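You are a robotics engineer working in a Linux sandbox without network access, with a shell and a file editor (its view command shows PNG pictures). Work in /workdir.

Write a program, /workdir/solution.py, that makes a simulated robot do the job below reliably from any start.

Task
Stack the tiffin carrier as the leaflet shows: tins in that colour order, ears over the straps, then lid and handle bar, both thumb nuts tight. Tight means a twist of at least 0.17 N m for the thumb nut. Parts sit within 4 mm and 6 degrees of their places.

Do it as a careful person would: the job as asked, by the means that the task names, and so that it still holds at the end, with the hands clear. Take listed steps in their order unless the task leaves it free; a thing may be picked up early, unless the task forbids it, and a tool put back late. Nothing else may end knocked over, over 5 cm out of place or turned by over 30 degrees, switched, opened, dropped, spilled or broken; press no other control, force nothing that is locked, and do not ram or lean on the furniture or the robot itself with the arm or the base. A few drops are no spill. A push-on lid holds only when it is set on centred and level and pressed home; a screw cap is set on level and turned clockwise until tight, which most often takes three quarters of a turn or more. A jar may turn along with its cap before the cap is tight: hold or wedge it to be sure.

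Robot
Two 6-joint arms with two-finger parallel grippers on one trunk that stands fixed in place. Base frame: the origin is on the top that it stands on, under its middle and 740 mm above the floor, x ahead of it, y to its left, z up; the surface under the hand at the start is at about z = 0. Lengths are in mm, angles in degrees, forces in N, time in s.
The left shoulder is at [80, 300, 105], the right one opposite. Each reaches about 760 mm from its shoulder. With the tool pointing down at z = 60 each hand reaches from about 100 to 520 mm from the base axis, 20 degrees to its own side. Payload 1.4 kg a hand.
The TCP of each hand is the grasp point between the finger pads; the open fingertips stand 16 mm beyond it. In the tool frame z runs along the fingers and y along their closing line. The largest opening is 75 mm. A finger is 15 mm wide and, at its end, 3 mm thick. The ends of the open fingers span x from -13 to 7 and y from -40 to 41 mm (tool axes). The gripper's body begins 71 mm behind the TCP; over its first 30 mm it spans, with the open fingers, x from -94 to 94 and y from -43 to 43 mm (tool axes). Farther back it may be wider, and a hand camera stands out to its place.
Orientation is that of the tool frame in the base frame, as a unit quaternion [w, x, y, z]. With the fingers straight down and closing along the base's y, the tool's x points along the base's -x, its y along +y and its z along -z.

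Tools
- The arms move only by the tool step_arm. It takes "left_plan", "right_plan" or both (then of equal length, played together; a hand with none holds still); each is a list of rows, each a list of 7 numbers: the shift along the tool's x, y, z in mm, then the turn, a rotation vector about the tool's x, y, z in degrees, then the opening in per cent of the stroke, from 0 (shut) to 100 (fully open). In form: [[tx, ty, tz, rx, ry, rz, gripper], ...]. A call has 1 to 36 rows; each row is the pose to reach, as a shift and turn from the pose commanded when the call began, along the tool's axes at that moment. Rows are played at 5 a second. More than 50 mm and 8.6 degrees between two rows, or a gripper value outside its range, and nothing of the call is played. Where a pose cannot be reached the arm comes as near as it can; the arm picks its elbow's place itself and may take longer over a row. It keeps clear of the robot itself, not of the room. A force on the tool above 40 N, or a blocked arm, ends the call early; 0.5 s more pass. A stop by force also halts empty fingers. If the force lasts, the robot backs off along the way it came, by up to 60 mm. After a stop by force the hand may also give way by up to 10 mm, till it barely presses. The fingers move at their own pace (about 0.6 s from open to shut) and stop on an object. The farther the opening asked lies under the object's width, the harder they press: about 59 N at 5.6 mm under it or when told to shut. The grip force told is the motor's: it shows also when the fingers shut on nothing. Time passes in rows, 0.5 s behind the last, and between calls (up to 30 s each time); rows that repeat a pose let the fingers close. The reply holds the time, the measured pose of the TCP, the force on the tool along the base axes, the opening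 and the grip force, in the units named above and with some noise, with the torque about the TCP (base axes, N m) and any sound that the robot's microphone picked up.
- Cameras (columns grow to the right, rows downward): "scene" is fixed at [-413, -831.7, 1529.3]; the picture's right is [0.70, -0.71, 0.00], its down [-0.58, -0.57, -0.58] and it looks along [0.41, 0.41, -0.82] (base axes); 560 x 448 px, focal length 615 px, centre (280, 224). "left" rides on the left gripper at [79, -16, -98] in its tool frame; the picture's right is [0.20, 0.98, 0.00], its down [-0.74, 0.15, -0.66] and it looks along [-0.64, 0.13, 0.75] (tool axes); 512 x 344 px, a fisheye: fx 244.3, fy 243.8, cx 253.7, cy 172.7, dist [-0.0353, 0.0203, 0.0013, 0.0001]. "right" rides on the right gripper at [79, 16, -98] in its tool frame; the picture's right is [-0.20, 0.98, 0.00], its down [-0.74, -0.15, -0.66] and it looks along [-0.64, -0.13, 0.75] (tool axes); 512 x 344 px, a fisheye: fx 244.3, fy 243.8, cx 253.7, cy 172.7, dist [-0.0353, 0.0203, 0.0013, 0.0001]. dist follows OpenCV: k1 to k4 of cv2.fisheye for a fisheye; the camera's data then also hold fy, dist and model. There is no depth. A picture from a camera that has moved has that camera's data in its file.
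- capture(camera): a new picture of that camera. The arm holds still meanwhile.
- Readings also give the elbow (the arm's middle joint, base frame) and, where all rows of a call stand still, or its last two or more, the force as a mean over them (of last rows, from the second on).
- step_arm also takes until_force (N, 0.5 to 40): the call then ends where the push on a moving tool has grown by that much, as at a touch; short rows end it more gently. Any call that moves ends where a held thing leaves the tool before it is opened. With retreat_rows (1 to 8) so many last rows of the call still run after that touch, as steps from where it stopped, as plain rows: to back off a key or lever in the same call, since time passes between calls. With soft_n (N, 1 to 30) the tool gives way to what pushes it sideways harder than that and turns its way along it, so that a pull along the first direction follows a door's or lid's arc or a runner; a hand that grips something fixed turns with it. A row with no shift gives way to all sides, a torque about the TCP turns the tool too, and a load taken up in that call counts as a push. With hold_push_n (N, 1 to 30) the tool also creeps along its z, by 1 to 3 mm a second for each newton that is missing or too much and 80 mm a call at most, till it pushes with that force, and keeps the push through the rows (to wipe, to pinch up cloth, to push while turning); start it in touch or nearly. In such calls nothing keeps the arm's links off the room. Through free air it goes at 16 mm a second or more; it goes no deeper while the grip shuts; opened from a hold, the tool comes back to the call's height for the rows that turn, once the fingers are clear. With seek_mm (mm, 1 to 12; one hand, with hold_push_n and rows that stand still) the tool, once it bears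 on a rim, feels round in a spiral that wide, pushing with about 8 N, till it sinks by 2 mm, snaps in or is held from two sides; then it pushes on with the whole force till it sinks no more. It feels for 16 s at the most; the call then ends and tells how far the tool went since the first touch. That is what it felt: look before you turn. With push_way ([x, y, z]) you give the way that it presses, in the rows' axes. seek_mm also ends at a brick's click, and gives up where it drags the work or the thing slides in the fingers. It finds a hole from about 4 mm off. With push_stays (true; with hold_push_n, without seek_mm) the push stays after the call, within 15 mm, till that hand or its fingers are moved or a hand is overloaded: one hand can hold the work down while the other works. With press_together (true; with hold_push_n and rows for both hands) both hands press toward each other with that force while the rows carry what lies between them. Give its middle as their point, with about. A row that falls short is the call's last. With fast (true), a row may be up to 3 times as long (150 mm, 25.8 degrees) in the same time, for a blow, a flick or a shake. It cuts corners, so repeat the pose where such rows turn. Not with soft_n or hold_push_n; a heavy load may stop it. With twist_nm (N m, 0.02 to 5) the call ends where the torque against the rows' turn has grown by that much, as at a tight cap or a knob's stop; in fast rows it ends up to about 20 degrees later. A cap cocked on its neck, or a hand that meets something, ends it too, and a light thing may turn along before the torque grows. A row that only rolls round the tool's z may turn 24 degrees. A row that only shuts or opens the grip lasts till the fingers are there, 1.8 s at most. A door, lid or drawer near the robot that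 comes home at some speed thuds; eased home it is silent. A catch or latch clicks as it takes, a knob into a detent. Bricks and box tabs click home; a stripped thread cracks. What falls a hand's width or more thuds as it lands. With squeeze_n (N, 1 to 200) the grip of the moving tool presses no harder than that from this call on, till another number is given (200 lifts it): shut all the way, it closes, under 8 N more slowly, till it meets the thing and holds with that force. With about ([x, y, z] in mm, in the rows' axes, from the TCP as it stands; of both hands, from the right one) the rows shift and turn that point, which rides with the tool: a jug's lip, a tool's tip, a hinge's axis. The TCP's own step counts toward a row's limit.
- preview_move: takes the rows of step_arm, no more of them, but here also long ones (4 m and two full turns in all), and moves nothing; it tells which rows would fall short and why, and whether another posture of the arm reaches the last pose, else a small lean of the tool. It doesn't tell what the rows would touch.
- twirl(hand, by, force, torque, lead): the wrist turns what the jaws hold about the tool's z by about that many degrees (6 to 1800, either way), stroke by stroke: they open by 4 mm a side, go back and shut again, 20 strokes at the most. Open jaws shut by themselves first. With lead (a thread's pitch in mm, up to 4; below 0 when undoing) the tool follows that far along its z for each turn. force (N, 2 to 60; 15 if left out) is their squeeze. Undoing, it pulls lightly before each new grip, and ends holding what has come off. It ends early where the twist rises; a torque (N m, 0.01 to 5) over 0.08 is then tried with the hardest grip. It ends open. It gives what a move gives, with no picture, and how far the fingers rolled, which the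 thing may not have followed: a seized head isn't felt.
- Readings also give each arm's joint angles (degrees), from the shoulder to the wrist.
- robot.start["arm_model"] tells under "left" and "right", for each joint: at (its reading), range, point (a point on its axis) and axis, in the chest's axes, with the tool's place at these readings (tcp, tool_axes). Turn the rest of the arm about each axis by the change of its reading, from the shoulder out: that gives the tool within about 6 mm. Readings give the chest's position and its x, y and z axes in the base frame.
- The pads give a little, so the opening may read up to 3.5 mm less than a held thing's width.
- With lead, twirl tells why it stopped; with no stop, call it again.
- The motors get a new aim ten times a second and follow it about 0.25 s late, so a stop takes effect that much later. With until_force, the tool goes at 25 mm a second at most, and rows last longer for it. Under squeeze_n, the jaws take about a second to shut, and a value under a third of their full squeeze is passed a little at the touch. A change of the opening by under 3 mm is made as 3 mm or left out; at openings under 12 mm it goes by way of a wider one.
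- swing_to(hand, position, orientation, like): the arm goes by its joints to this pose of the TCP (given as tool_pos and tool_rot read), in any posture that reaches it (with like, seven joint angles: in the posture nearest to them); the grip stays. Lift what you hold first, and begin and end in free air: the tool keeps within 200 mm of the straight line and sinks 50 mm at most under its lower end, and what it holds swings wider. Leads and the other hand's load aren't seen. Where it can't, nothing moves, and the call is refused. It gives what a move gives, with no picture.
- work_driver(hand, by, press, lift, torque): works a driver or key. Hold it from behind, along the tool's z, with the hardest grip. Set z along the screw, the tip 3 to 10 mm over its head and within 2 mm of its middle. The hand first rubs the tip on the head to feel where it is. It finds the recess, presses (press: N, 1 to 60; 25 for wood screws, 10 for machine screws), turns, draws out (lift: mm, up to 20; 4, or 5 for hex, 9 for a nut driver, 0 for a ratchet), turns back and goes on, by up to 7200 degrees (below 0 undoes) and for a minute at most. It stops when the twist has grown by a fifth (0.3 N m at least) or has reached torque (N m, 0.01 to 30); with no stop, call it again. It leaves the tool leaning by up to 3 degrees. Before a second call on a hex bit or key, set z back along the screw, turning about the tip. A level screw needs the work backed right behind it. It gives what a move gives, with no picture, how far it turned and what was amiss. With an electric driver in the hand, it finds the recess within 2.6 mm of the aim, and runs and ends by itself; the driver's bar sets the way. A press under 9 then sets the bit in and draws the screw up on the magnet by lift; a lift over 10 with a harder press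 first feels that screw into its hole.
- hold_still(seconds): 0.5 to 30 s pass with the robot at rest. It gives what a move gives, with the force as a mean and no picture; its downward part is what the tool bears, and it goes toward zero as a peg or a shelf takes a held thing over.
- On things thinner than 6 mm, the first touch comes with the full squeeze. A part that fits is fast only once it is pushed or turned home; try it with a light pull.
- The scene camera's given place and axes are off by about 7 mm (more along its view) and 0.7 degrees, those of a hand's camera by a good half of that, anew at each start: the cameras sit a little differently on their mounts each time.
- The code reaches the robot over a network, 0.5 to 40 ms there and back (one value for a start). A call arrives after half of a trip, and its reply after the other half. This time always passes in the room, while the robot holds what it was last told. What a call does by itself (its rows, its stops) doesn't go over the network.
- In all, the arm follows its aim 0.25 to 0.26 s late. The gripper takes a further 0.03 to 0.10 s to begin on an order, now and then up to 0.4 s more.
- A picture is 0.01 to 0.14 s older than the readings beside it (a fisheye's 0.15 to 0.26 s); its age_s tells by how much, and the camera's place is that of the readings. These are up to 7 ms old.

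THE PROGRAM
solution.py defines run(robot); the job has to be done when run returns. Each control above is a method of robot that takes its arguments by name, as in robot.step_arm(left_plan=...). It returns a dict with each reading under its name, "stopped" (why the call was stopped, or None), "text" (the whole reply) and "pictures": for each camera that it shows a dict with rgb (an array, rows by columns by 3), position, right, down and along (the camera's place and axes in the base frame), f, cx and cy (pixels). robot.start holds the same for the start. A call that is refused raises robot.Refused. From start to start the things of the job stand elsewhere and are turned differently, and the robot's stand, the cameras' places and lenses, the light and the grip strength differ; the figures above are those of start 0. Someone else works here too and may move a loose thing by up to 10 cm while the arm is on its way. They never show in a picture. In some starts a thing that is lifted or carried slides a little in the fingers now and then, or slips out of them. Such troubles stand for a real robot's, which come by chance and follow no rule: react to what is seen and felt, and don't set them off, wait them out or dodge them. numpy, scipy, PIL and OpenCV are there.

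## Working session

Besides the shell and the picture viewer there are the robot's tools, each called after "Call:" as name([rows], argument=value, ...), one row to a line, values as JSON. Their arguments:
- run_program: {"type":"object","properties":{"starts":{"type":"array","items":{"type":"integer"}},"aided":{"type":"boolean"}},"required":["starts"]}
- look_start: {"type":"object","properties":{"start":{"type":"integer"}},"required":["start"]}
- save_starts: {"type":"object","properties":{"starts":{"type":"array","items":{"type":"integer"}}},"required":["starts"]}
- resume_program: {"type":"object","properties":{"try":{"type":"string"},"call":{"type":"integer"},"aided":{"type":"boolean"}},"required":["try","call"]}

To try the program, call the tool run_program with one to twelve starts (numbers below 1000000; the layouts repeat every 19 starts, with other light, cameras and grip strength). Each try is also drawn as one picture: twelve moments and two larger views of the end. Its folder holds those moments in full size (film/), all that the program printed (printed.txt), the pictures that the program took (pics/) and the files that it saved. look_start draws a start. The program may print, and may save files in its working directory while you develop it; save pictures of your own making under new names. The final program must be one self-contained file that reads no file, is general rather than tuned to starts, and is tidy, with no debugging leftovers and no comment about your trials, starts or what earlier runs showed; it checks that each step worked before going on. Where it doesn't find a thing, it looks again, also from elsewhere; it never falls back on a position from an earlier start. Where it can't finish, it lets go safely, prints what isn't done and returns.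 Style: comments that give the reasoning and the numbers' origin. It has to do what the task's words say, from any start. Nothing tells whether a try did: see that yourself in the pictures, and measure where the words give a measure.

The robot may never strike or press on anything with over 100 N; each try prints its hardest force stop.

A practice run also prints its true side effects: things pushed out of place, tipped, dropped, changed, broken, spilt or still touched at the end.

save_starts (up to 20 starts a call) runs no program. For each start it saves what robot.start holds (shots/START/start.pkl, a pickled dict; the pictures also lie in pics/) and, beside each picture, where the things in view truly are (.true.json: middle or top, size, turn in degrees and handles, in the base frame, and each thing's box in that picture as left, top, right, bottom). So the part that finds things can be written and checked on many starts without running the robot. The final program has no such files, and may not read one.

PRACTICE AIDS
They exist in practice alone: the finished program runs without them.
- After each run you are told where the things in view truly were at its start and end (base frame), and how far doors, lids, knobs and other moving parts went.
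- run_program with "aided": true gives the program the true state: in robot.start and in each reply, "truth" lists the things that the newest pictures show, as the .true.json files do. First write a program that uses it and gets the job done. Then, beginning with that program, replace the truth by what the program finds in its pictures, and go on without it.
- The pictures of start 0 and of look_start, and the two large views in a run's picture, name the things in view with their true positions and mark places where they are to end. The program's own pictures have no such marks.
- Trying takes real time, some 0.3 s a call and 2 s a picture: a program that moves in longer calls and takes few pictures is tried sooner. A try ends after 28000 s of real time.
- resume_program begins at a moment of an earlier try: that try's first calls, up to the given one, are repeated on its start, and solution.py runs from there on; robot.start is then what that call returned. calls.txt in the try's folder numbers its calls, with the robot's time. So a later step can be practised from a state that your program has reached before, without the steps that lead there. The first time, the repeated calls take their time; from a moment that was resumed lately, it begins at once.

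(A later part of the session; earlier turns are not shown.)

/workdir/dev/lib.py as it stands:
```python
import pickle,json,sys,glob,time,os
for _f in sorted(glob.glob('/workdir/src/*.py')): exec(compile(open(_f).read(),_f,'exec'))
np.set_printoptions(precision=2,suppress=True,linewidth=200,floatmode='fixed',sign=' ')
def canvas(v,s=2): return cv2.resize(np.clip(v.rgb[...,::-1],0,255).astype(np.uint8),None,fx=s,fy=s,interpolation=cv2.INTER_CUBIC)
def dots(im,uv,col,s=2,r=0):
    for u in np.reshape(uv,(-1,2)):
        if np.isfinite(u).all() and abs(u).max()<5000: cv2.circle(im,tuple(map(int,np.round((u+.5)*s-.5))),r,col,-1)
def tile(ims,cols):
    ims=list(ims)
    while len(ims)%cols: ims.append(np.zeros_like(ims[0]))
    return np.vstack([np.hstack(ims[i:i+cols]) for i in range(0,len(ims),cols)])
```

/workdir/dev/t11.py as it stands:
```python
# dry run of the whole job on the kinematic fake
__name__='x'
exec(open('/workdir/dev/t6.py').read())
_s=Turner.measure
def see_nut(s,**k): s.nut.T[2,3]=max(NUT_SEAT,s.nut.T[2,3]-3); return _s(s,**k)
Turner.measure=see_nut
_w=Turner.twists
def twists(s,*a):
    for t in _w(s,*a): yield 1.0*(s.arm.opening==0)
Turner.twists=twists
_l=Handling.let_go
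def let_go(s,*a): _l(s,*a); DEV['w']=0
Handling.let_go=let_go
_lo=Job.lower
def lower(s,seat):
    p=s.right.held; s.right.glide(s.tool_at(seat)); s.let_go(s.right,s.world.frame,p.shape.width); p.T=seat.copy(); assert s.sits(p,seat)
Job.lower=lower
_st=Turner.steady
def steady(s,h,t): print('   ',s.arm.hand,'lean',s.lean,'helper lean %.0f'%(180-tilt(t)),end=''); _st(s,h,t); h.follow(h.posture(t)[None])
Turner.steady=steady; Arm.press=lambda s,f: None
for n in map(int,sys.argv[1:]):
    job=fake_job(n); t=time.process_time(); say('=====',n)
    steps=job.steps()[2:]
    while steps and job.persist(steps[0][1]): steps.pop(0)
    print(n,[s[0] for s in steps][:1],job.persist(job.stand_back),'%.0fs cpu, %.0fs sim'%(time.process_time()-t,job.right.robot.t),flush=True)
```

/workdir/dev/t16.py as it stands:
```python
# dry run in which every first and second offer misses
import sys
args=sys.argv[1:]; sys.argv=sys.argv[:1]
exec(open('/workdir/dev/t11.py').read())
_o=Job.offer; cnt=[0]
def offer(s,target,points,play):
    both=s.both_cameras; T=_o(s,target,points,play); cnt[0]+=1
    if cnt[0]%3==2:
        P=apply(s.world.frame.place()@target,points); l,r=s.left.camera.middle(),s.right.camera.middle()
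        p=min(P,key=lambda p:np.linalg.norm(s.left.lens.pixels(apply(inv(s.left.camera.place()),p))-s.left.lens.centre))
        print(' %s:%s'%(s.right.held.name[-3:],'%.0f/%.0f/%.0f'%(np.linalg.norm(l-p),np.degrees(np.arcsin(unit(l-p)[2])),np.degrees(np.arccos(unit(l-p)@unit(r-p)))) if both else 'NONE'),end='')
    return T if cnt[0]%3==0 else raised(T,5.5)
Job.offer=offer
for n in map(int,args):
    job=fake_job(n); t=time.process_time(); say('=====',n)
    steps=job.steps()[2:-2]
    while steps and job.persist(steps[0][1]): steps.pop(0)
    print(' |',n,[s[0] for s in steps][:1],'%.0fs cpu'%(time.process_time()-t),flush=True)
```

View /tmp/a.jpg

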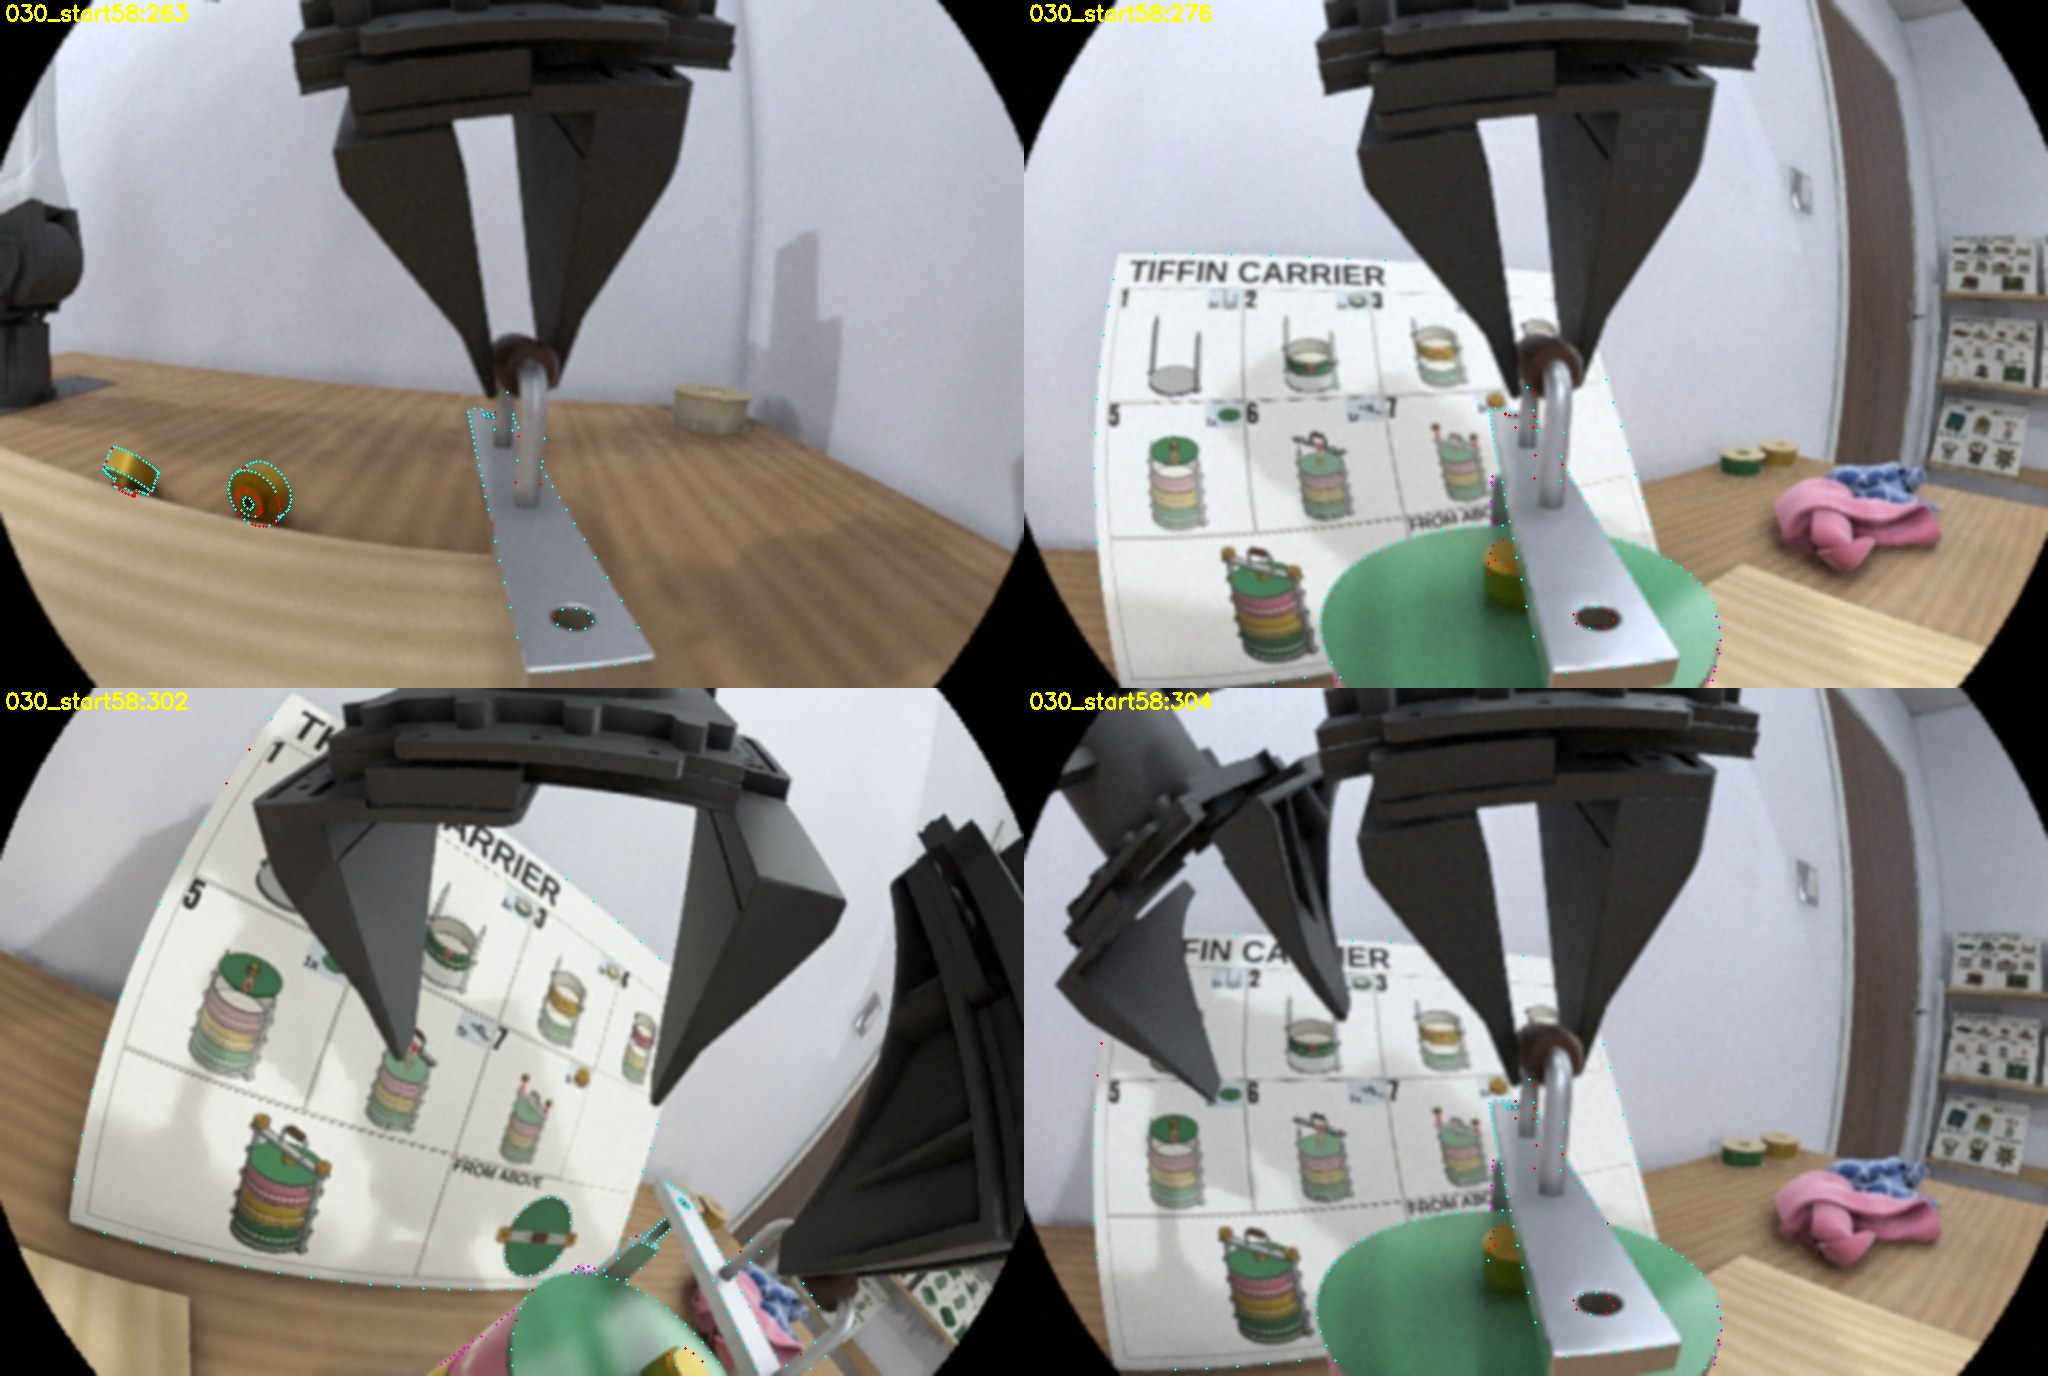

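```bash
cd /workdir && ls && ls dev src && wc src/*.py && cat dev/build.sh && cat dev/t6.py
```

```text
__pycache__
dev
pics
runs
shots
solution.py
src
start0
dev:
S.json
a.png
b.png
b_shapes_old.py
build.sh
camT.pkl
camdata.pkl
camdata2.pkl
camfit.py
dips.py
ed.py
errfit.py
errfit2.py
errfit3.py
events.py
fake.py
fric.py
harness.py
lg.sh
lib.py
ov.py
ov0.png
ov12.png
ov18.png
ov2.py
ov6.png
ovc.py
ovs.py
plot.py
reach.py
relsum.py
resume.txt
rp.py
shapecal.py
shapes_fit.py
sheet.py
sol026.py
sol027.py
sol028.py
sol030.py
src027
src028
src030
t.py
t1.py
t10.py
t11.py
t12.py
t13.py
t14.py
t15.py
t16.py
t17.py
t18.py
t2.py
t20.py
t21.py
t22.py
t23.py
t24.py
t25.py
t26.py
t27.py
t28.py
t29.py
t3.py
t4.py
t5.py
t6.py
t7.py
t8.py
t9.py
toy.py
tr.py
truthcmp.py
tw.py
tw2.py
vis0.py
x1.py
x2.py
x3.py
x4.py
x5.py
x6.py
x7.py
x_common.py
y1.py
y2.py
y3.py
y4.py

src:
a_core.py
b_shapes.py
c_view.py
d_find.py
e_arm.py
f_world.py
g_plan.py
h_hand.py
i_nut.py
j_job.py
   207   1038   7868 src/a_core.py
   352   2364  16468 src/b_shapes.py
   131    964   7433 src/c_view.py
   203   1581  11363 src/d_find.py
   312   1967  15802 src/e_arm.py
   294   1901  15337 src/f_world.py
   155   1229   9923 src/g_plan.py
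   241   1533  12970 src/h_hand.py
   180   1130   9840 src/i_nut.py
   310   1790  15969 src/j_job.py
  2385  15497 122973 total
#!/bin/sh
# usage: dev/build.sh [extra dev files]; without arguments builds the final program (lines ending in "# dev" dropped)
cd /workdir
if [ $# -eq 0 ]; then cat src/*.py | grep -v '# dev$' > solution.py; else cat src/*.py dev/harness.py "$@" > solution.py; fi
python3 -m py_compile solution.py && wc -l solution.py
# dry run of planning on the kinematic fake with a perfect look
exec(open('/workdir/dev/lib.py').read()); exec(open('/workdir/dev/rp.py').read()); exec(open('/workdir/dev/fake.py').read())
def fake_job(n):
    rb=Fake(n); job=Job(rb); W=job.world
    for shape in TRUE_NAMES:
        ts=sorted(truth_of(rb.start,shape),key=lambda x:(x[0][1,3]>-100,x[0][0,3]))
        for p,(T,t) in zip([p for p in W.parts if p.shape is shape],ts):
            if shape is LEAFLET: T=upright([*t['centre'][:2],0],t['yaw']+90)@upright([-95,0,0])
            if shape is NUT and t['tilt']>5: R=spin(0,-t['tilt']); T=pose(R,np.array(t['centre'])-R@[0,0,7])
            W.assume(p,T,spread_of(1,1,1,1))
    job.hues=np.eye(3); job.level_spots=[p.middle() for p in W.tins]
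    for a in W.arms: a.glide(pose(tool_axes(0,40),a.middle()+[-20,0,150]),30); a.band=lambda q:0*np.asarray(q)
    return job
def look(s,a): s.seen={p:1 for p in s.known()}; return s.seen
World.look=look
_t=Handling.take
def take(s,arm,part,*a,**k): DEV['w']=part.shape.width; return _t(s,arm,part,*a,**k)
Handling.take=take
_r=Fake.r
def r(s):
    for h in s.w: s.w[h]=max(s.w[h],DEV.get('w',0))
    return _r(s)
Fake.r=r
DEV['out']='/tmp'
if __name__=='__main__':
  for n in map(int,sys.argv[1:]):
    job=fake_job(n); out=[]; say('=====',n)
    for name,step in (('t0',lambda: job.stack_tin(0)),('t1',lambda: job.stack_tin(1)),('t2',lambda: job.stack_tin(2)),('lid',job.put_lid),('bar',job.put_bar)):
        t=time.process_time(); c=job.right.robot.t
        try: step(); out.append('%s %.0f/%.0fs'%(name,time.process_time()-t,job.right.robot.t-c))
        except Setback as e: out.append(name+' FAIL '+str(e)+' '+str([f.name for f in traceback.extract_tb(e.__traceback__)][2:])); break
    print(n,*out)
```

```bash
cd /workdir && cat src/j_job.py
```

```text
# ---------------------------------------------------------------- the job

HOVER = 5.0  # a part is aimed from this high above what it goes onto


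class Job(Handling):
    """The steps of the leaflet. The right arm assembles; the left one brings what lies too far away."""

    def __init__(self, robot):
        super().__init__(World(robot))
        self.right, self.left = self.world.arms
        self.hues, self.looks_in_vain, self.both_cameras = [], 0, False

    def survey(self):
        """Look over the table with both hands' cameras, which also tells how far off the arms' readings are."""
        world = self.world
        if world.view is None:
            # Nothing is known yet, so straight up is the only safe way.
            for arm in world.arms:
                arm.glide(pose(tool_axes(0, 40), arm.middle() * LEVEL + [-20, 0, 270]), 30)
        for arm, spots in ((self.right, [(340, -150), (330, -330), (230, -330), (330, 20), (340, -150)]),
                           (self.left, [(330, 100), (380, 230), (280, 60)])):
            eyes = []
            for spot in spots:
                self.view(self.alone(arm), [*spot, 20], 280, 380, eyes[-1:], steepness=45, without=world.parts)
                eyes.append(arm.camera.middle())
        for part in world.parts:
            self.find(part)
        world.settling = False
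        self.level_spots = [part.middle() for part in world.tins]

    def read_leaflet(self):
        """Put the tins in the order of the coloured bands in the drawing of the finished carrier."""
        leaflet, eyes = self.world.leaflet, []
        for _ in range(4):
            leaflet.tints = {}
            bands = apply(leaflet.place(), np.vstack(LEAFLET.swatches(None)))
            self.view(self.alone(self.right), bands, 200, 340, eyes, steepness=20, without=[leaflet])
            eyes.append(self.right.camera.middle())
            self.hues = [leaflet.hue(band) for band in range(3)]
            if self.sort_tins(0) > 0.8:
                return
            for tin in self.world.tins:
                self.examine(tin)
        raise Setback("the leaflet's colours can't be matched to the tins")

    def sort_tins(self, level):
        """Put the tins from this level up in the leaflet's order. Returns the worst match of hues (1: the same)."""
        orders = list(permutations(self.world.tins[level:]))
        fits = np.array([[tin.hue() @ hue for tin, hue in zip(order, self.hues[level:])] for order in orders])
        best = np.argmax(fits.sum(1))
        self.world.tins[level:] = orders[best]
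        say("order", fits[best])  # dev
        return fits[best].min()

    def bring(self, part, seat, heights):
        """Get the part into the right hand and above the frame. Returns its seat, turned as the hold needs it."""
        frame, right = self.world.frame, self.right
        self.find(frame)
        if part.T is None or part.credit < 1 or part.shape is NUT:
            self.examine(part)
        for _ in range(4):
            uses = [frame.place() @ raised(seat, height) for height in heights]
            if tilt(part.place()) < 10 and self.plan_hold(self.alone(right), part, uses):
                break
            arm = self.alone(self.nearer(part.middle()))
            self.take(arm, part)
            self.set_down(arm)
        seat = seat @ self.take(self.alone(right), part, uses)
        # First clear above the studs, in case the frame has been moved.
        self.looks_in_vain = 0
        for _ in range(3):
            goal = self.tool_over(raised(seat, heights[-1]))
            self.travel(right, right.posture(goal))
            self.watch()
            planned, goal = goal, self.tool_over(raised(seat, heights[-1]))
            if apart(planned[:3, 3], goal[:3, 3]) < 4:
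                if right.can_glide(goal):
                    right.settle(goal, 2.5)
                return seat
        raise Setback("the frame doesn't stand still")

    def tool_at(self, place):
        """The tool's pose that has the held part at this place on the frame."""
        return self.world.frame.place() @ place @ inv(self.right.held.T)

    def tool_over(self, place):
        """Like tool_at, but a tin is 25 mm higher, as its bottom has to clear the studs, and may tip a little for it."""
        part, low = self.right.held, self.tool_at(place)
        high = self.right.above(low, 25 * (part.shape is TIN))
        return shifted(high, ((low - high) @ part.T)[:3, 3] * LEVEL)

    def on_frame(self, part):
        return inv(self.world.frame.place()) @ part.place()

    def watch(self):
        """See the held part and, at least at every third look, the frame."""
        world = self.world
        across = self.both_cameras and world.shows_stack(world.look(self.left))
        if not self.sees_load(self.right):
            raise Setback("the %s isn't to be seen in the hand" % self.right.held.name)
        self.looks_in_vain = 0 if across or world.shows_stack(world.seen) else self.looks_in_vain + 1
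        if self.looks_in_vain >= 3:
            raise Setback("the frame isn't where it was")

    def look_across(self, meeting, points):
        """Bring the left camera to see, across the right one's view, where the held part meets the frame."""
        eye, points = self.right.camera.middle(), apply(self.world.frame.place() @ meeting, points)
        return any(self.view(self.left, point - 4 * UP, 120, 190, [eye], 60, steepness=10, without=[self.world.frame])
                   for point in sorted(points, key=lambda point: -apart(point, eye)))

    def offer(self, target, points, play):
        """Aim the held part at this place on the frame, lower it by 5 mm more, and see where it gets to."""
        arm, frame = self.right, self.world.frame
        for _ in range(3):
            self.watch()
            if arm.aim(frame.place() @ target, points, 0.6 * play, HOVER) < 2:
                break
        arm.dip(arm.landing(frame.place() @ target, points)[0] * arm.per_degree() + 5.5)
        self.world.loosen(frame, NUDGED)
        self.watch()
        return self.on_frame(arm.held)

    def mate(self, meeting, points, play):
        """Start the held part onto the frame. At `meeting` these points of it just reach what they go over.

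        `play` is what they have to spare there, along and across the frame. The arm gives by 1 mm or more for each
        newton, so a miss presses with a few newtons only.
        """
        arm, frame, points, play = self.right, self.world.frame, np.array(points, float), np.array(play)
        self.watch()
        arm.glide(arm.above(self.tool_at(meeting), HOVER + 1), 4)
        # The pictures may mislead, mostly along the line of sight. These are guesses at where the part seems to be
        # when it fits; each miss rules out those near it.
        count, sight = 600, unit(apply(inv(frame.place() @ meeting), arm.camera.middle()) * LEVEL)
        guesses = upright(CHANCE.normal(0, 0.35, (count, 3)) * LEVEL + CHANCE.laplace(0, 1, (count, 1)) * sight,
                          CHANCE.normal(0, 0.6, count))
        spots, chances, guess = apply(guesses, points), np.ones(count), np.eye(4)

        def would_fit(at):
            return np.exp(-(np.linalg.norm((at - spots)[..., :2] / play, axis=-1) ** 4).sum(-1))

        try:
            self.both_cameras = self.looks_in_vain > 1 and self.look_across(meeting, points)
            for attempt in range(12):
                reached = inv(meeting) @ self.offer(meeting @ guess, points, play)
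                heights = apply(reached, points)[:, 2] - points[:, 2]
                say("dipped", arm.held.name, gap(np.eye(4), guess)[[0, 1, 5]], "seen", (apply(reached, points) - points).ravel(), "tilt %.1f" % tilt(reached), arm.reply["right_contact_force"])  # dev
                if heights.max() < -2.5 and tilt(reached) < 8:
                    return
                arm.dip(heights.min() - HOVER)
                self.world.loosen(frame, NUDGED)
                if attempt == 0 and not self.both_cameras and self.look_across(meeting, points):
                    self.both_cameras = True
                    continue
                for tried in (guess, reached):
                    chances *= 1 - 0.8 * would_fit(apply(tried, points))
                guess = guesses[np.argmax(would_fit(spots[:, None]) @ chances)]
        finally:
            self.both_cameras = False
            self.park(self.left)
        raise Setback("the %s doesn't go on" % arm.held.name)

    def lower(self, seat):
        """Slide the held part down onto its seat, press it home lightly, let go and see that it sits."""
        arm, part, frame = self.right, self.right.held, self.world.frame
        top = arm.place()
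        if self.on_frame(part)[2, 3] > seat[2, 3] + 15:
            arm.glide(self.tool_at(raised(seat, 8)), free=False)
            self.world.loosen(frame, 4 * NUDGED)
            self.watch()
            say("  near", gap(seat, self.on_frame(part)), arm.reply["right_contact_force"])  # dev
            arm.settle(self.tool_at(raised(seat, 8)), 1.2)
        arm.glide(self.tool_at(raised(seat, -5)), 3, free=False)
        self.world.loosen(frame, NUDGED)
        self.watch()
        say("  down", gap(seat, self.on_frame(part)), arm.reply["right_contact_force"])  # dev
        if self.on_frame(part)[2, 3] < seat[2, 3] - 3:
            raise Setback("nothing bears the %s" % part.name)
        self.let_go(arm, frame, part.shape.width)
        self.world.loosen(frame, NUDGED)
        self.world.look(arm)
        if top[2, 3] > arm.middle()[2]:
            arm.glide(top, 25)
        if not self.sits(part, seat):
            raise Setback("the %s doesn't sit right" % part.name)

    def sits(self, part, seat):
        """Whether the part is seen down on its seat all round. One that was lost above the frame is tried there."""
        world, frame, eyes, shown = self.world, self.world.frame, [], False
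        self.find(frame)
        off = apply(inv(frame.place() @ seat), part.whereabouts())
        if apart(off, 0) > 40 or off[2] < -20:
            return False
        if part.T is None:
            world.assume(part, seat, spread_of(2, 4, 3, 1), frame)
        world.hand_over(part, frame, spread_of(1, 1, 1, 0.5))
        for _ in range(3):
            seen = self.view(self.alone(self.right), apply(part.place(), part.shape.balls[:, :3]),
                             *part.shape.close, eyes, without=world.stack())
            eyes.append(self.right.camera.middle())
            shown |= part in seen
            # A tin's rim would fit just as well with its ears beside the straps.
            if part not in seen or (part.shape is TIN and TIN.ears(seen[part]) < 1):
                continue
            rise = (apply(part.T, part.shape.balls[:, :3]) - apply(seat, part.shape.balls[:, :3]))[:, 2].max()
            turn = 0 if part.shape.round else abs(wrap(heading(part.T[:3, 0]), 180))
            say("  sits", part.name, shown, gap(seat, part.T), "rise %.1f" % rise)  # dev
            # The task allows 4 mm and 6 degrees; a nut may already be down its thread.
            if apart(part.T[:3, 3], seat[:3, 3]) < 3.5 and turn < 5 and -THREAD - 3.5 < rise < 3.5:
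                return True
        world.hand_over(part, None, 0)
        if not shown:
            world.forget(part)
        return False

    def stack_tin(self, level):
        z = TIN_SEATS[level]
        if self.sits(self.world.tins[level], upright(z * UP)):
            return
        self.find(self.world.tins[level])
        self.sort_tins(level)
        studs, straps = (top - TIN.EAR_FOOT - z for top in (FRAME.STUD_TOP, FRAME.STRAP_TOP))
        seat = self.bring(self.world.tins[level], upright(z * UP), [0, studs / 3, 2 * studs / 3, studs + 18])
        ears = [[s * SPAN, 0, TIN.EAR_FOOT] for s in BOTH]
        # An ear has 1 mm to spare on each side of a strap. Along its slot a stud leaves it more, and across the
        # slot the stud then guides it.
        self.mate(raised(seat, studs), ears, (1, 3))
        self.mate(raised(seat, straps), ears, (6, 1))
        self.lower(seat)

    def put_lid(self):
        lid, seat = self.world.lid, upright(LID_SEAT * UP)
        if not self.sits(lid, seat):
            self.lower(self.bring(lid, seat, [0, 55]))

    def put_bar(self):
        bar, seat, studs = self.world.bar, upright(BAR_SEAT * UP), FRAME.STUD_TOP - BAR_SEAT
        if not self.sits(bar, seat):
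            seat = self.bring(bar, seat, [0, studs + 18])
            # Its holes have 0.5 mm to spare, and the studs' rounded tips add about as much.
            self.mate(raised(seat, studs), [[s * SPAN, 0, 0] for s in BOTH], (0.9, 0.9))
            self.lower(seat)

    def screw_on(self, nut):
        """Set a nut on a free stud, the farther one first, and run it down."""
        world, arm = self.world, self.right
        placed = [other.T[0, 3] for other in world.nuts if other.parent is world.frame and other is not nut]
        studs = [[s * SPAN, 0, NUT_SEAT + THREAD] for s in BOTH if all(s * x < 0 for x in placed)]
        seat = upright(max(studs, key=lambda point: apart(apply(world.frame.place(), point), arm.chain.base)))
        if nut.parent is not world.frame and not any(self.sits(nut, upright(stud)) for stud in studs):
            top = FRAME.STUD_TOP - seat[2, 3]
            seat = self.bring(nut, seat, [0, top + 18])
            self.mate(raised(seat, top), [[0, 0, 0]], (0.7, 0.7))
            self.lower(seat)
        Turner(self, arm, nut).run_down()

    def tighten(self, nut):
        """The hand on the nut's side of the carrier turns it, which leaves the other one room to steady that."""
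        if nut.parent is not self.world.frame:
            self.screw_on(nut)
        middle = self.world.frame.middle()
        leftward = unit(unit(self.left.chain.base - middle) - unit(self.right.chain.base - middle))
        # Where it is about even, chance decides, so that a new try may have the hands the other way round.
        on_left = (nut.middle() - middle) @ leftward / SPAN > CHANCE.uniform(0.2, 0.6)
        Turner(self, self.left if on_left else self.right, nut).tighten()

    def steps(self):
        ordinals, nuts = ("first", "second", "third"), self.world.nuts
        return ([("find the parts", self.survey), ("read the leaflet", self.read_leaflet)]
                + [("stack the %s tin" % ordinals[level], partial(self.stack_tin, level)) for level in range(3)]
                + [("put on the lid", self.put_lid), ("put on the handle bar", self.put_bar)]
                + [("screw on the %s nut" % nth, partial(self.screw_on, nut)) for nth, nut in zip(ordinals, nuts)]
                + [("tighten the %s nut" % nth, partial(self.tighten, nut)) for nth, nut in zip(ordinals, nuts)])

    def persist(self, step):
        """Try a step until it has worked, with both hands made free before each new try. False if it never did."""
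        for attempt in range(7):
            try:
                if attempt:
                    self.recover()
                step()
                checkpoint(self)  # dev
                return True
            except (Setback, self.right.robot.Refused, np.linalg.LinAlgError) as setback:
                print("Setback: %s." % setback)
                say("SETBACK", setback, [f.name for f in traceback.extract_tb(setback.__traceback__)][1:])  # dev
        return False

    def stand_back(self):
        try:
            self.recover()
        finally:
            for arm in self.world.arms:
                self.park(arm)


def run(robot):
    job = Job(robot)
    steps = job.steps()
    while steps and job.persist(steps[0][1]):
        steps.pop(0)
    if not job.persist(job.stand_back):
        steps.append(("get the hands clear", job.stand_back))
    if steps:
        print("Not done: %s." % ", ".join(name for name, _ in steps))
    else:
        print("The tiffin carrier is stacked and both thumb nuts are tight.")
```

```bash
cd /workdir && cat src/f_world.py
```

```text
# ---------------------------------------------------------------- what is where

NUDGED = spread_of(0.7, 0.05, 0.05, 0.5)  # how far a touch may shift the frame, which stands loose


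class Part(Body):
    """A part of the job. It lies on the table, is held (parent: an arm) or is stacked (parent: the frame)."""

    def __init__(self, name, shape):
        super().__init__(None, None)
        self.name, self.shape = name, shape
        self.last_seen = np.array([340.0, 0.0, 0.0])  # where a search begins: at first, the middle of the table
        self.tints = {}  # colours seen so far, by swatch
        self.credit = 0  # rises with each sighting and falls with each miss; below zero its place is forgotten

    def place(self):
        if self.T is None:
            raise Setback("the %s isn't where it was" % self.name)
        return super().place()

    def whereabouts(self):
        return self.last_seen if self.T is None else self.middle()

    def hue(self, swatch=0):
        """Its colour's direction away from grey, which paper and enamel share under any light."""
        colour = np.median(self.tints.get(swatch, [0 * UP]), axis=0)
        return unit(colour - colour.mean())


class World:
    """One Kalman filter over the poses of all parts and the errors of both arms and cameras.

    The readings are degrees off, but the same parts seen from several postures show by how much.
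    """

    def __init__(self, robot):
        right, left = self.arms = [Arm(robot, "right"), Arm(robot, "left")]
        right.other, left.other = left, right
        self.frame, self.lid, self.bar = Part("frame", FRAME), Part("lid", LID), Part("handle bar", BAR)
        self.tins = [Part("tin", TIN) for _ in range(3)]
        self.nuts = [Part("thumb nut", NUT) for _ in range(2)]
        self.leaflet = Part("leaflet", LEAFLET)
        self.parts = [*self.tins, self.lid, self.frame, self.leaflet, self.bar, *self.nuts]
        self.settling, self.view, self.seen = True, None, {}
        self.failed = []  # dev
        doubts = {part: np.zeros(6) for part in self.parts}
        for arm in self.arms:
            doubts[arm.parent] = [6, 6, 6, 1, 1, 0.5]
            doubts[arm] = np.r_[Arm.OFFSET, 0.7 * Arm.BEND, Arm.PLAY]
            doubts[arm.camera] = [2.5, 2.5, 6, 0.3, 0.3, 0.3]
        self.bodies, first = list(doubts), 0
        for body, doubt in doubts.items():
            body.at, first = slice(first, first + len(doubt)), first + len(doubt)
        self.spread = np.diag(np.concatenate(list(doubts.values())) ** 2)

    def known(self):
        return [part for part in self.parts if part.T is not None]

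    def solids(self, without=()):
        return [solid.moved(part.place()) for part in self.known() if part not in without for solid in part.shape.solids]

    def stack(self):
        return [part for part in self.parts if self.frame in (part, part.parent)]

    def in_frame(self, part):
        """Whether a part is between the straps, be it stacked or fallen there."""
        frame = self.frame
        return (frame.T is not None and part is not frame
                and apart(part.middle(), frame.middle()) < FRAME.DISC and part.middle()[2] < FRAME.STUD_TOP)

    def shows_stack(self, seen):
        """A nut doesn't count, as the carrier may have swung about it."""
        return any(part in seen and part.shape is not NUT for part in self.stack())

    # ---- the filter

    def forget(self, part):
        part.last_seen, part.parent, part.T = part.whereabouts(), None, None
        self.spread[part.at], self.spread[:, part.at] = 0, 0

    def assume(self, part, T, spread, parent=None):
        """Start anew on a part: it lies about at T."""
        self.forget(part)
        part.parent, part.T, part.credit = parent, T, 0
        self.loosen(part, spread)

    def hand_over(self, part, parent, spread):
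        """From now on the part moves with this parent; spread is how far the change of hold may shift it."""
        change = np.eye(len(self.spread))
        change[part.at] = self.relation(parent, part)
        self.spread = change @ self.spread @ change.T
        part.parent, part.T = parent, part.place() if parent is None else inv(parent.place()) @ part.place()
        self.loosen(part, spread)
        for arm in self.arms:
            arm.held = next((part for part in self.parts if part.parent is arm), None)

    def loosen(self, part, spread):
        self.spread[part.at, part.at] += spread

    def shake(self, arm):
        """The joints' play is new after a move: the base joint's after half a degree, the others' later."""
        kept = np.exp(-arm.travelled / [0.5, 10, 10, 10, 3, 3] - 0.1)
        at = np.arange(arm.at.stop - 6, arm.at.stop)
        self.spread[at] *= kept[:, None]
        self.spread[:, at] *= kept
        self.spread[at, at] += (1 - kept ** 2) * Arm.PLAY ** 2
        arm.play, arm.travelled = arm.play * kept, np.zeros(6)

    def relation(self, body, part):
        """How each unknown nudges the part as seen from the body."""
        slopes = np.zeros((6, len(self.spread)))
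        for link, sign in ((part, 1), (body, -1)):
            while link is not None:
                slopes[:, link.at] += sign * link.twists()
                link = link.parent
        return carry(inv(part.place())) @ slopes

    def doubt(self, body, part):
        slopes = self.relation(body, part)
        return slopes @ self.spread @ slopes.T

    def fuse(self, arm, view, part, sighting):
        """Take a sighting into account. False, and nothing changes, if it is too far from what was expected."""
        seen = inv(view.T) @ sighting.T
        # Blur and shading shift neighbouring samples alike, so an outline is worth about 15 independent ones.
        weight = sighting.weight * min(1, 15 / sighting.found.sum())
        total, doubt = np.zeros(len(self.spread)), self.doubt(arm.camera, part)
        # A big correction is only as good as its straight-line estimate: to about a twentieth.
        floor = spread_of(0.08, 0.08, 0.05, 0.05) + 0.002 * doubt
        if part.shape is NUT:
            # A third of a pixel in its size is 2 % of its range; and in the hand, each look repeats that error.
            vague = apply(inv(seen), 0 * UP) * (0.3 if part is arm.held else 0.02)
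            floor[:3, :3] += np.outer(vague, vague)
            # On its stud it is seen from the side, where its top's two edges run together and belie its tilt.
            floor += spread_of(0, 0, 3 * (part.parent is self.frame), 0)
        for turn in range(3):
            slopes = self.relation(arm.camera, part)
            miss = gap(part.place(), arm.camera.place() @ seen) + sighting.pull + slopes @ total
            trust = np.linalg.solve(np.eye(6) + weight @ (slopes @ self.spread @ slopes.T + floor), weight)
            # Chance passes 35 with six unknowns about once in 200000 times.
            if turn == 0: sighting.surprise = miss @ trust @ miss  # dev
            if turn == 0 and miss @ trust @ miss > 35:
                return False
            gain = self.spread @ slopes.T @ trust
            step, total = gain @ miss - total, gain @ miss
            for body in self.bodies:
                if step[body.at].any():
                    body.correct(step[body.at])
        self.spread -= gain @ slopes @ self.spread
        self.spread = (self.spread + self.spread.T) / 2
        view.T = arm.camera.place()
        return True

    # ---- looking

    def rough(self, arm):
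        """Whether a joint's offset is still unknown to a degree or more."""
        return self.spread[arm.at, arm.at].diagonal().max() > 1

    def look(self, arm):
        """Take a picture and bring everything in it up to date. Returns the sightings by part."""
        view, seen, missed = arm.picture(), {}, []
        self.shake(arm)
        view.T, eye, hulls = arm.camera.place(), arm.camera.middle(), arm.other.hulls()
        # The dark rims and the green lid are found from far off their expected place, and so help with the rest.
        for part in sorted(self.known(), key=lambda p: (not p.shape.bold, np.linalg.norm(p.middle() - eye))):
            shape = part.shape
            if np.linalg.norm(part.middle() - eye) > shape.sight or (self.rough(arm) and not shape.bold):
                continue
            blockers = self.solids([part]) + [hull for hull in hulls if hull.hides(eye, part.middle(), 150)]
            on_stud = shape is NUT and part.parent is self.frame
            lenient = on_stud or part.parent in self.arms
            sighting = fit_near(view, shape, part.place(), self.doubt(arm.camera, part), blockers, lenient)
            if sighting is None:
                continue
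            if shape is TIN and part.parent is not self.frame and TIN.ears(sighting) < 3:
                # Its ears don't show where they should. Chance gives a wrong turn up to 5 samples.
                turned = work_out(view, TIN, sighting.T, blockers)
                if TIN.ears(turned) > 6:
                    sighting = turned
                    sighting.align(part.place(), TIN)
            enough = 0.85 if on_stud and not shape.likely(view, sighting) else shape.enough * (1 - 0.2 * lenient)
            if sighting.share > enough and self.accept(arm, view, part, sighting, seen):
                continue
            self.failed.append((part, sighting))  # dev
            if part.parent is None and sighting.count >= shape.plenty:
                missed.append(part)
        for shape in (TIN, LID, FRAME, LEAFLET, BAR, NUT):
            wanted = [part for part in self.parts if part.shape is shape and (part.T is None or part in missed)]
            if wanted and (shape.bold or not self.rough(arm)):
                self.search(arm, view, wanted, seen)
        for part in set(missed) - set(seen):
            part.credit -= 1
            # The frame is searched by its disc, so it couldn't be found anew with a part on that.
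            if part.credit < 0 and not (part is self.frame and any(map(self.in_frame, self.known()))):
                self.forget(part)
        self.view, self.seen = view, seen
        return seen

    def accept(self, arm, view, part, sighting, seen):
        """Fuse a sighting; where it doesn't suit the part's last place, the part has moved, or the frame with it."""
        miss, before = gap(part.place(), sighting.T), self.spread.copy()
        way, turn = np.linalg.norm(miss[:3]), abs(miss[5])
        mover = self.frame if part.parent is self.frame else part
        if mover is arm.held or mover.shape is NUT:
            moved = spread_of(2 + way, 2 + way, 5 + way, 3 + turn)
        else:
            moved = spread_of(2 + way, *((0, 0) if mover.shape.grounded else (way / 5, way / 10)), 2 + way + turn)
        for loose in (0, 1):
            self.loosen(mover, loose * moved)
            self.loosen(part, loose * spread_of(0.5, 0.5, 0.3, 0.3))
            if self.fuse(arm, view, part, sighting):
                seen[part] = sighting
                sighting.moved = loose  # dev
                part.credit = min(part.credit + 1, 3)
                self.sample_colours(view, part)
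                return True
        self.spread = before
        return False

    def sample_colours(self, view, part):
        T, eye = part.place(), view.T[:3, 3]
        for index, points in enumerate(part.shape.swatches(apply(inv(T), eye))):
            for solid in self.solids([part]):
                points = points[~solid.hides(eye, apply(T, points), 3)]
            for colour in view.patch(T, points):
                part.tints.setdefault(index, []).append(colour)

    def search(self, arm, view, wanted, seen):
        """Search the whole picture for parts of one shape that are unknown or not where they were."""
        shape, eye = wanted[0].shape, view.T[:3, 3]
        middle = eye + 170 * unit(view.T[:3, 2] * [1, 1, 0])
        if shape is LEAFLET:
            peaks = leaflet_peaks(view)
        elif shape is NUT:
            peaks = brass_peaks(view)
        else:
            # Until the arm's errors are known, the table may seem to lie 25 mm higher or lower.
            levels = (-20, 5, 30) if self.rough(arm) else (0,) if shape.grounded else (BOARD,)
            peaks = distinct([peak for level in levels for peak in outline_peaks(view, shape, level, middle, 260, 8)], 8)
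        for score, T in peaks:
            others = [part for part in self.known() if part not in wanted]
            blockers = self.solids(wanted)
            if score < 0.25 or np.linalg.norm(T[:3, 3] - eye) > shape.sight:
                continue
            if any(part.shape is shape and apart(part.middle(), T[:3, 3]) < shape.room for part in others):
                continue
            sighting = work_out(view, shape, T, blockers)
            if sighting.count < shape.plenty or sighting.share < shape.enough + 0.1 or not shape.likely(view, sighting):
                continue
            part = min(wanted, key=lambda p: min(apart(p.whereabouts(), sighting.T[:3, 3]), 130 + (p.T is not None)))
            if part.T is not None and apart(part.middle(), sighting.T[:3, 3]) > 130:
                continue
            self.adopt(arm, view, part, sighting, seen)
            wanted = [other for other in wanted if other is not part]
            if not wanted:
                return

    def adopt(self, arm, view, part, sighting, seen):
        """Take a sighting from a search as this part."""
        if part.T is not None and part.shape is not NUT:
            # It may be where it was, and the camera elsewhere than thought.
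            sighting.align(part.place(), part.shape)
            if self.accept(arm, view, part, sighting, seen):
                return
        (x, y, _), yaw = sighting.T[:3, 3], heading(sighting.T[:3, 0])
        if part.shape.grounded:
            self.assume(part, upright([x, y, 0], yaw), spread_of(60, 0.5, 0.1, 20))
        elif self.settling and part.shape.bold:
            # That the first parts seen stand level on their boards is what tells which way is up.
            self.assume(part, upright([x, y, BOARD], yaw), spread_of(60, 3, 0.1, 20))
        else:
            self.assume(part, sighting.T, spread_of(8, 8, 20, 0.1 if part.shape.round else 20))
        part.tints = {}
        self.accept(arm, view, part, sighting, seen)

    def search_stack(self):
        """Search the last picture for the loaded frame: its top part tells where it is, the rest how it is turned."""
        view, frame, stack = self.view, self.frame, self.stack()
        top = max(stack, key=lambda part: (part.shape.bold, part.middle()[2]))

        def match(T):
            frame.T = T
            return sum((view.rate(*in_view(view, part.shape, part.place(), self.solids([part])), 2.0) - 0.3).sum()
                       for part in stack)

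        for _, T in outline_peaks(view, top.shape, top.middle()[2], top.middle(), 130, 3):
            sighting = Sighting(view, top.shape, T, spread_of(10, 2, 1, 0.1), (), (8, 5, 3, 2))
            if sighting.share > 0.5 and top.shape.likely(view, sighting):
                moved = shifted(frame.T, (sighting.T[:3, 3] - top.middle()) * LEVEL)
                frame.T = max(moved @ upright(0 * UP, np.arange(-90, 90, 2.0)), key=match)
                return self.loosen(frame, spread_of(4, 0.5, 0.1, 6))
```

```bash
cd /workdir && export OMP_NUM_THREADS=1 OPENBLAS_NUM_THREADS=1 && sed -i 's/^World.look=look$/World.look=look; Tin.ears=lambda s,x:9/' dev/t6.py && (time timeout 500 python3 dev/t11.py 1 5 10 2>&1 | tail -8) & cd /workdir && export OMP_NUM_THREADS=1 OPENBLAS_NUM_THREADS=1 && sleep 1 && timeout 500 python3 dev/t16.py 3 9 2>&1 | tail -8; wait
```

```text
 tin:248/11/71 tin:175/10/81 tin:175/14/73 tin:158/9/90 tin:275/11/65 tin:339/13/65 bar:178/14/68 nut:242/9/61 nut:251/10/71 | 3 [] 18s cpu
 tin:244/10/71 tin:266/13/75 tin:204/12/80 tin:187/12/74 tin:185/12/76 tin:151/12/67 bar:185/15/67 nut:255/13/85 nut:252/13/104 | 9 [] 18s cpu
    right lean 28 helper lean 39    right lean 25 helper lean 711 [] True 17s cpu, 434s sim
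    left lean 49 helper lean 31    right lean 22 helper lean 335 [] True 15s cpu, 391s sim
    left lean 37 helper lean 33    right lean 28 helper lean 3710 [] True 16s cpu, 419s sim
real	0m49.297s
user	0m47.829s
sys	0m1.253s
```

```bash
cd /workdir && dev/build.sh && grep -n "say(\|DEV\|checkpoint\|traceback\|# dev" solution.py; python3 -m pyflakes solution.py 2>&1 | head; cp solution.py dev/final031.py; cp -r src dev/src031; sed -n 1,60p solution.py
```

```text
2360 solution.py
python3.13: No module named pyflakes
from functools import lru_cache, partial
from itertools import permutations

import cv2
import numpy as np
from scipy.spatial import ConvexHull, KDTree
from scipy.spatial.transform import Rotation

UP = np.array([0.0, 0.0, 1.0])
LEVEL = np.array([1.0, 1.0, 0.0])
FINGERS_DOWN = np.diag([-1.0, 1.0, -1.0])
CHANCE = np.random.default_rng(0)


def unit(v):
    v = np.asarray(v, float)
    return v / np.maximum(np.linalg.norm(v, axis=-1, keepdims=True), 1e-12)


def rot(vec_deg):
    """Rotation matrix of a rotation vector in degrees."""
    return Rotation.from_rotvec(np.radians(vec_deg)).as_matrix()


def rotvec(R):
    return np.degrees(Rotation.from_matrix(R).as_rotvec())


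def pose(R=None, p=(0, 0, 0)):
    R, p = np.eye(3) if R is None else np.asarray(R), np.asarray(p, float)
    T = np.zeros(np.broadcast_shapes(R.shape[:-2], p.shape[:-1]) + (4, 4))
    T[..., :3, :3], T[..., :3, 3], T[..., 3, 3] = R, p, 1
    return T


def inv(T):
    R = np.swapaxes(T[..., :3, :3], -1, -2)
    return pose(R, -(R @ T[..., :3, 3:])[..., 0])


def apply(T, pts):
    pts = np.asarray(pts, float)
    if T.ndim == 2:
        return pts @ T[:3, :3].T + T[:3, 3]
    return pts @ np.swapaxes(T[..., :3, :3], -1, -2) + T[..., None, :3, 3]


def nudge(step):
    """The pose that a shift (mm) and a turn (rotation vector, degrees) make."""
    step = np.asarray(step, float)
    return pose(rot(step[..., 3:]), step[..., :3])


def gap(A, B):
    """The nudge, in A's own axes, that takes A to B."""
    D = inv(A) @ B
    return np.concatenate([D[..., :3, 3], rotvec(D[..., :3, :3])], -1)


def shifted(T, step):
```

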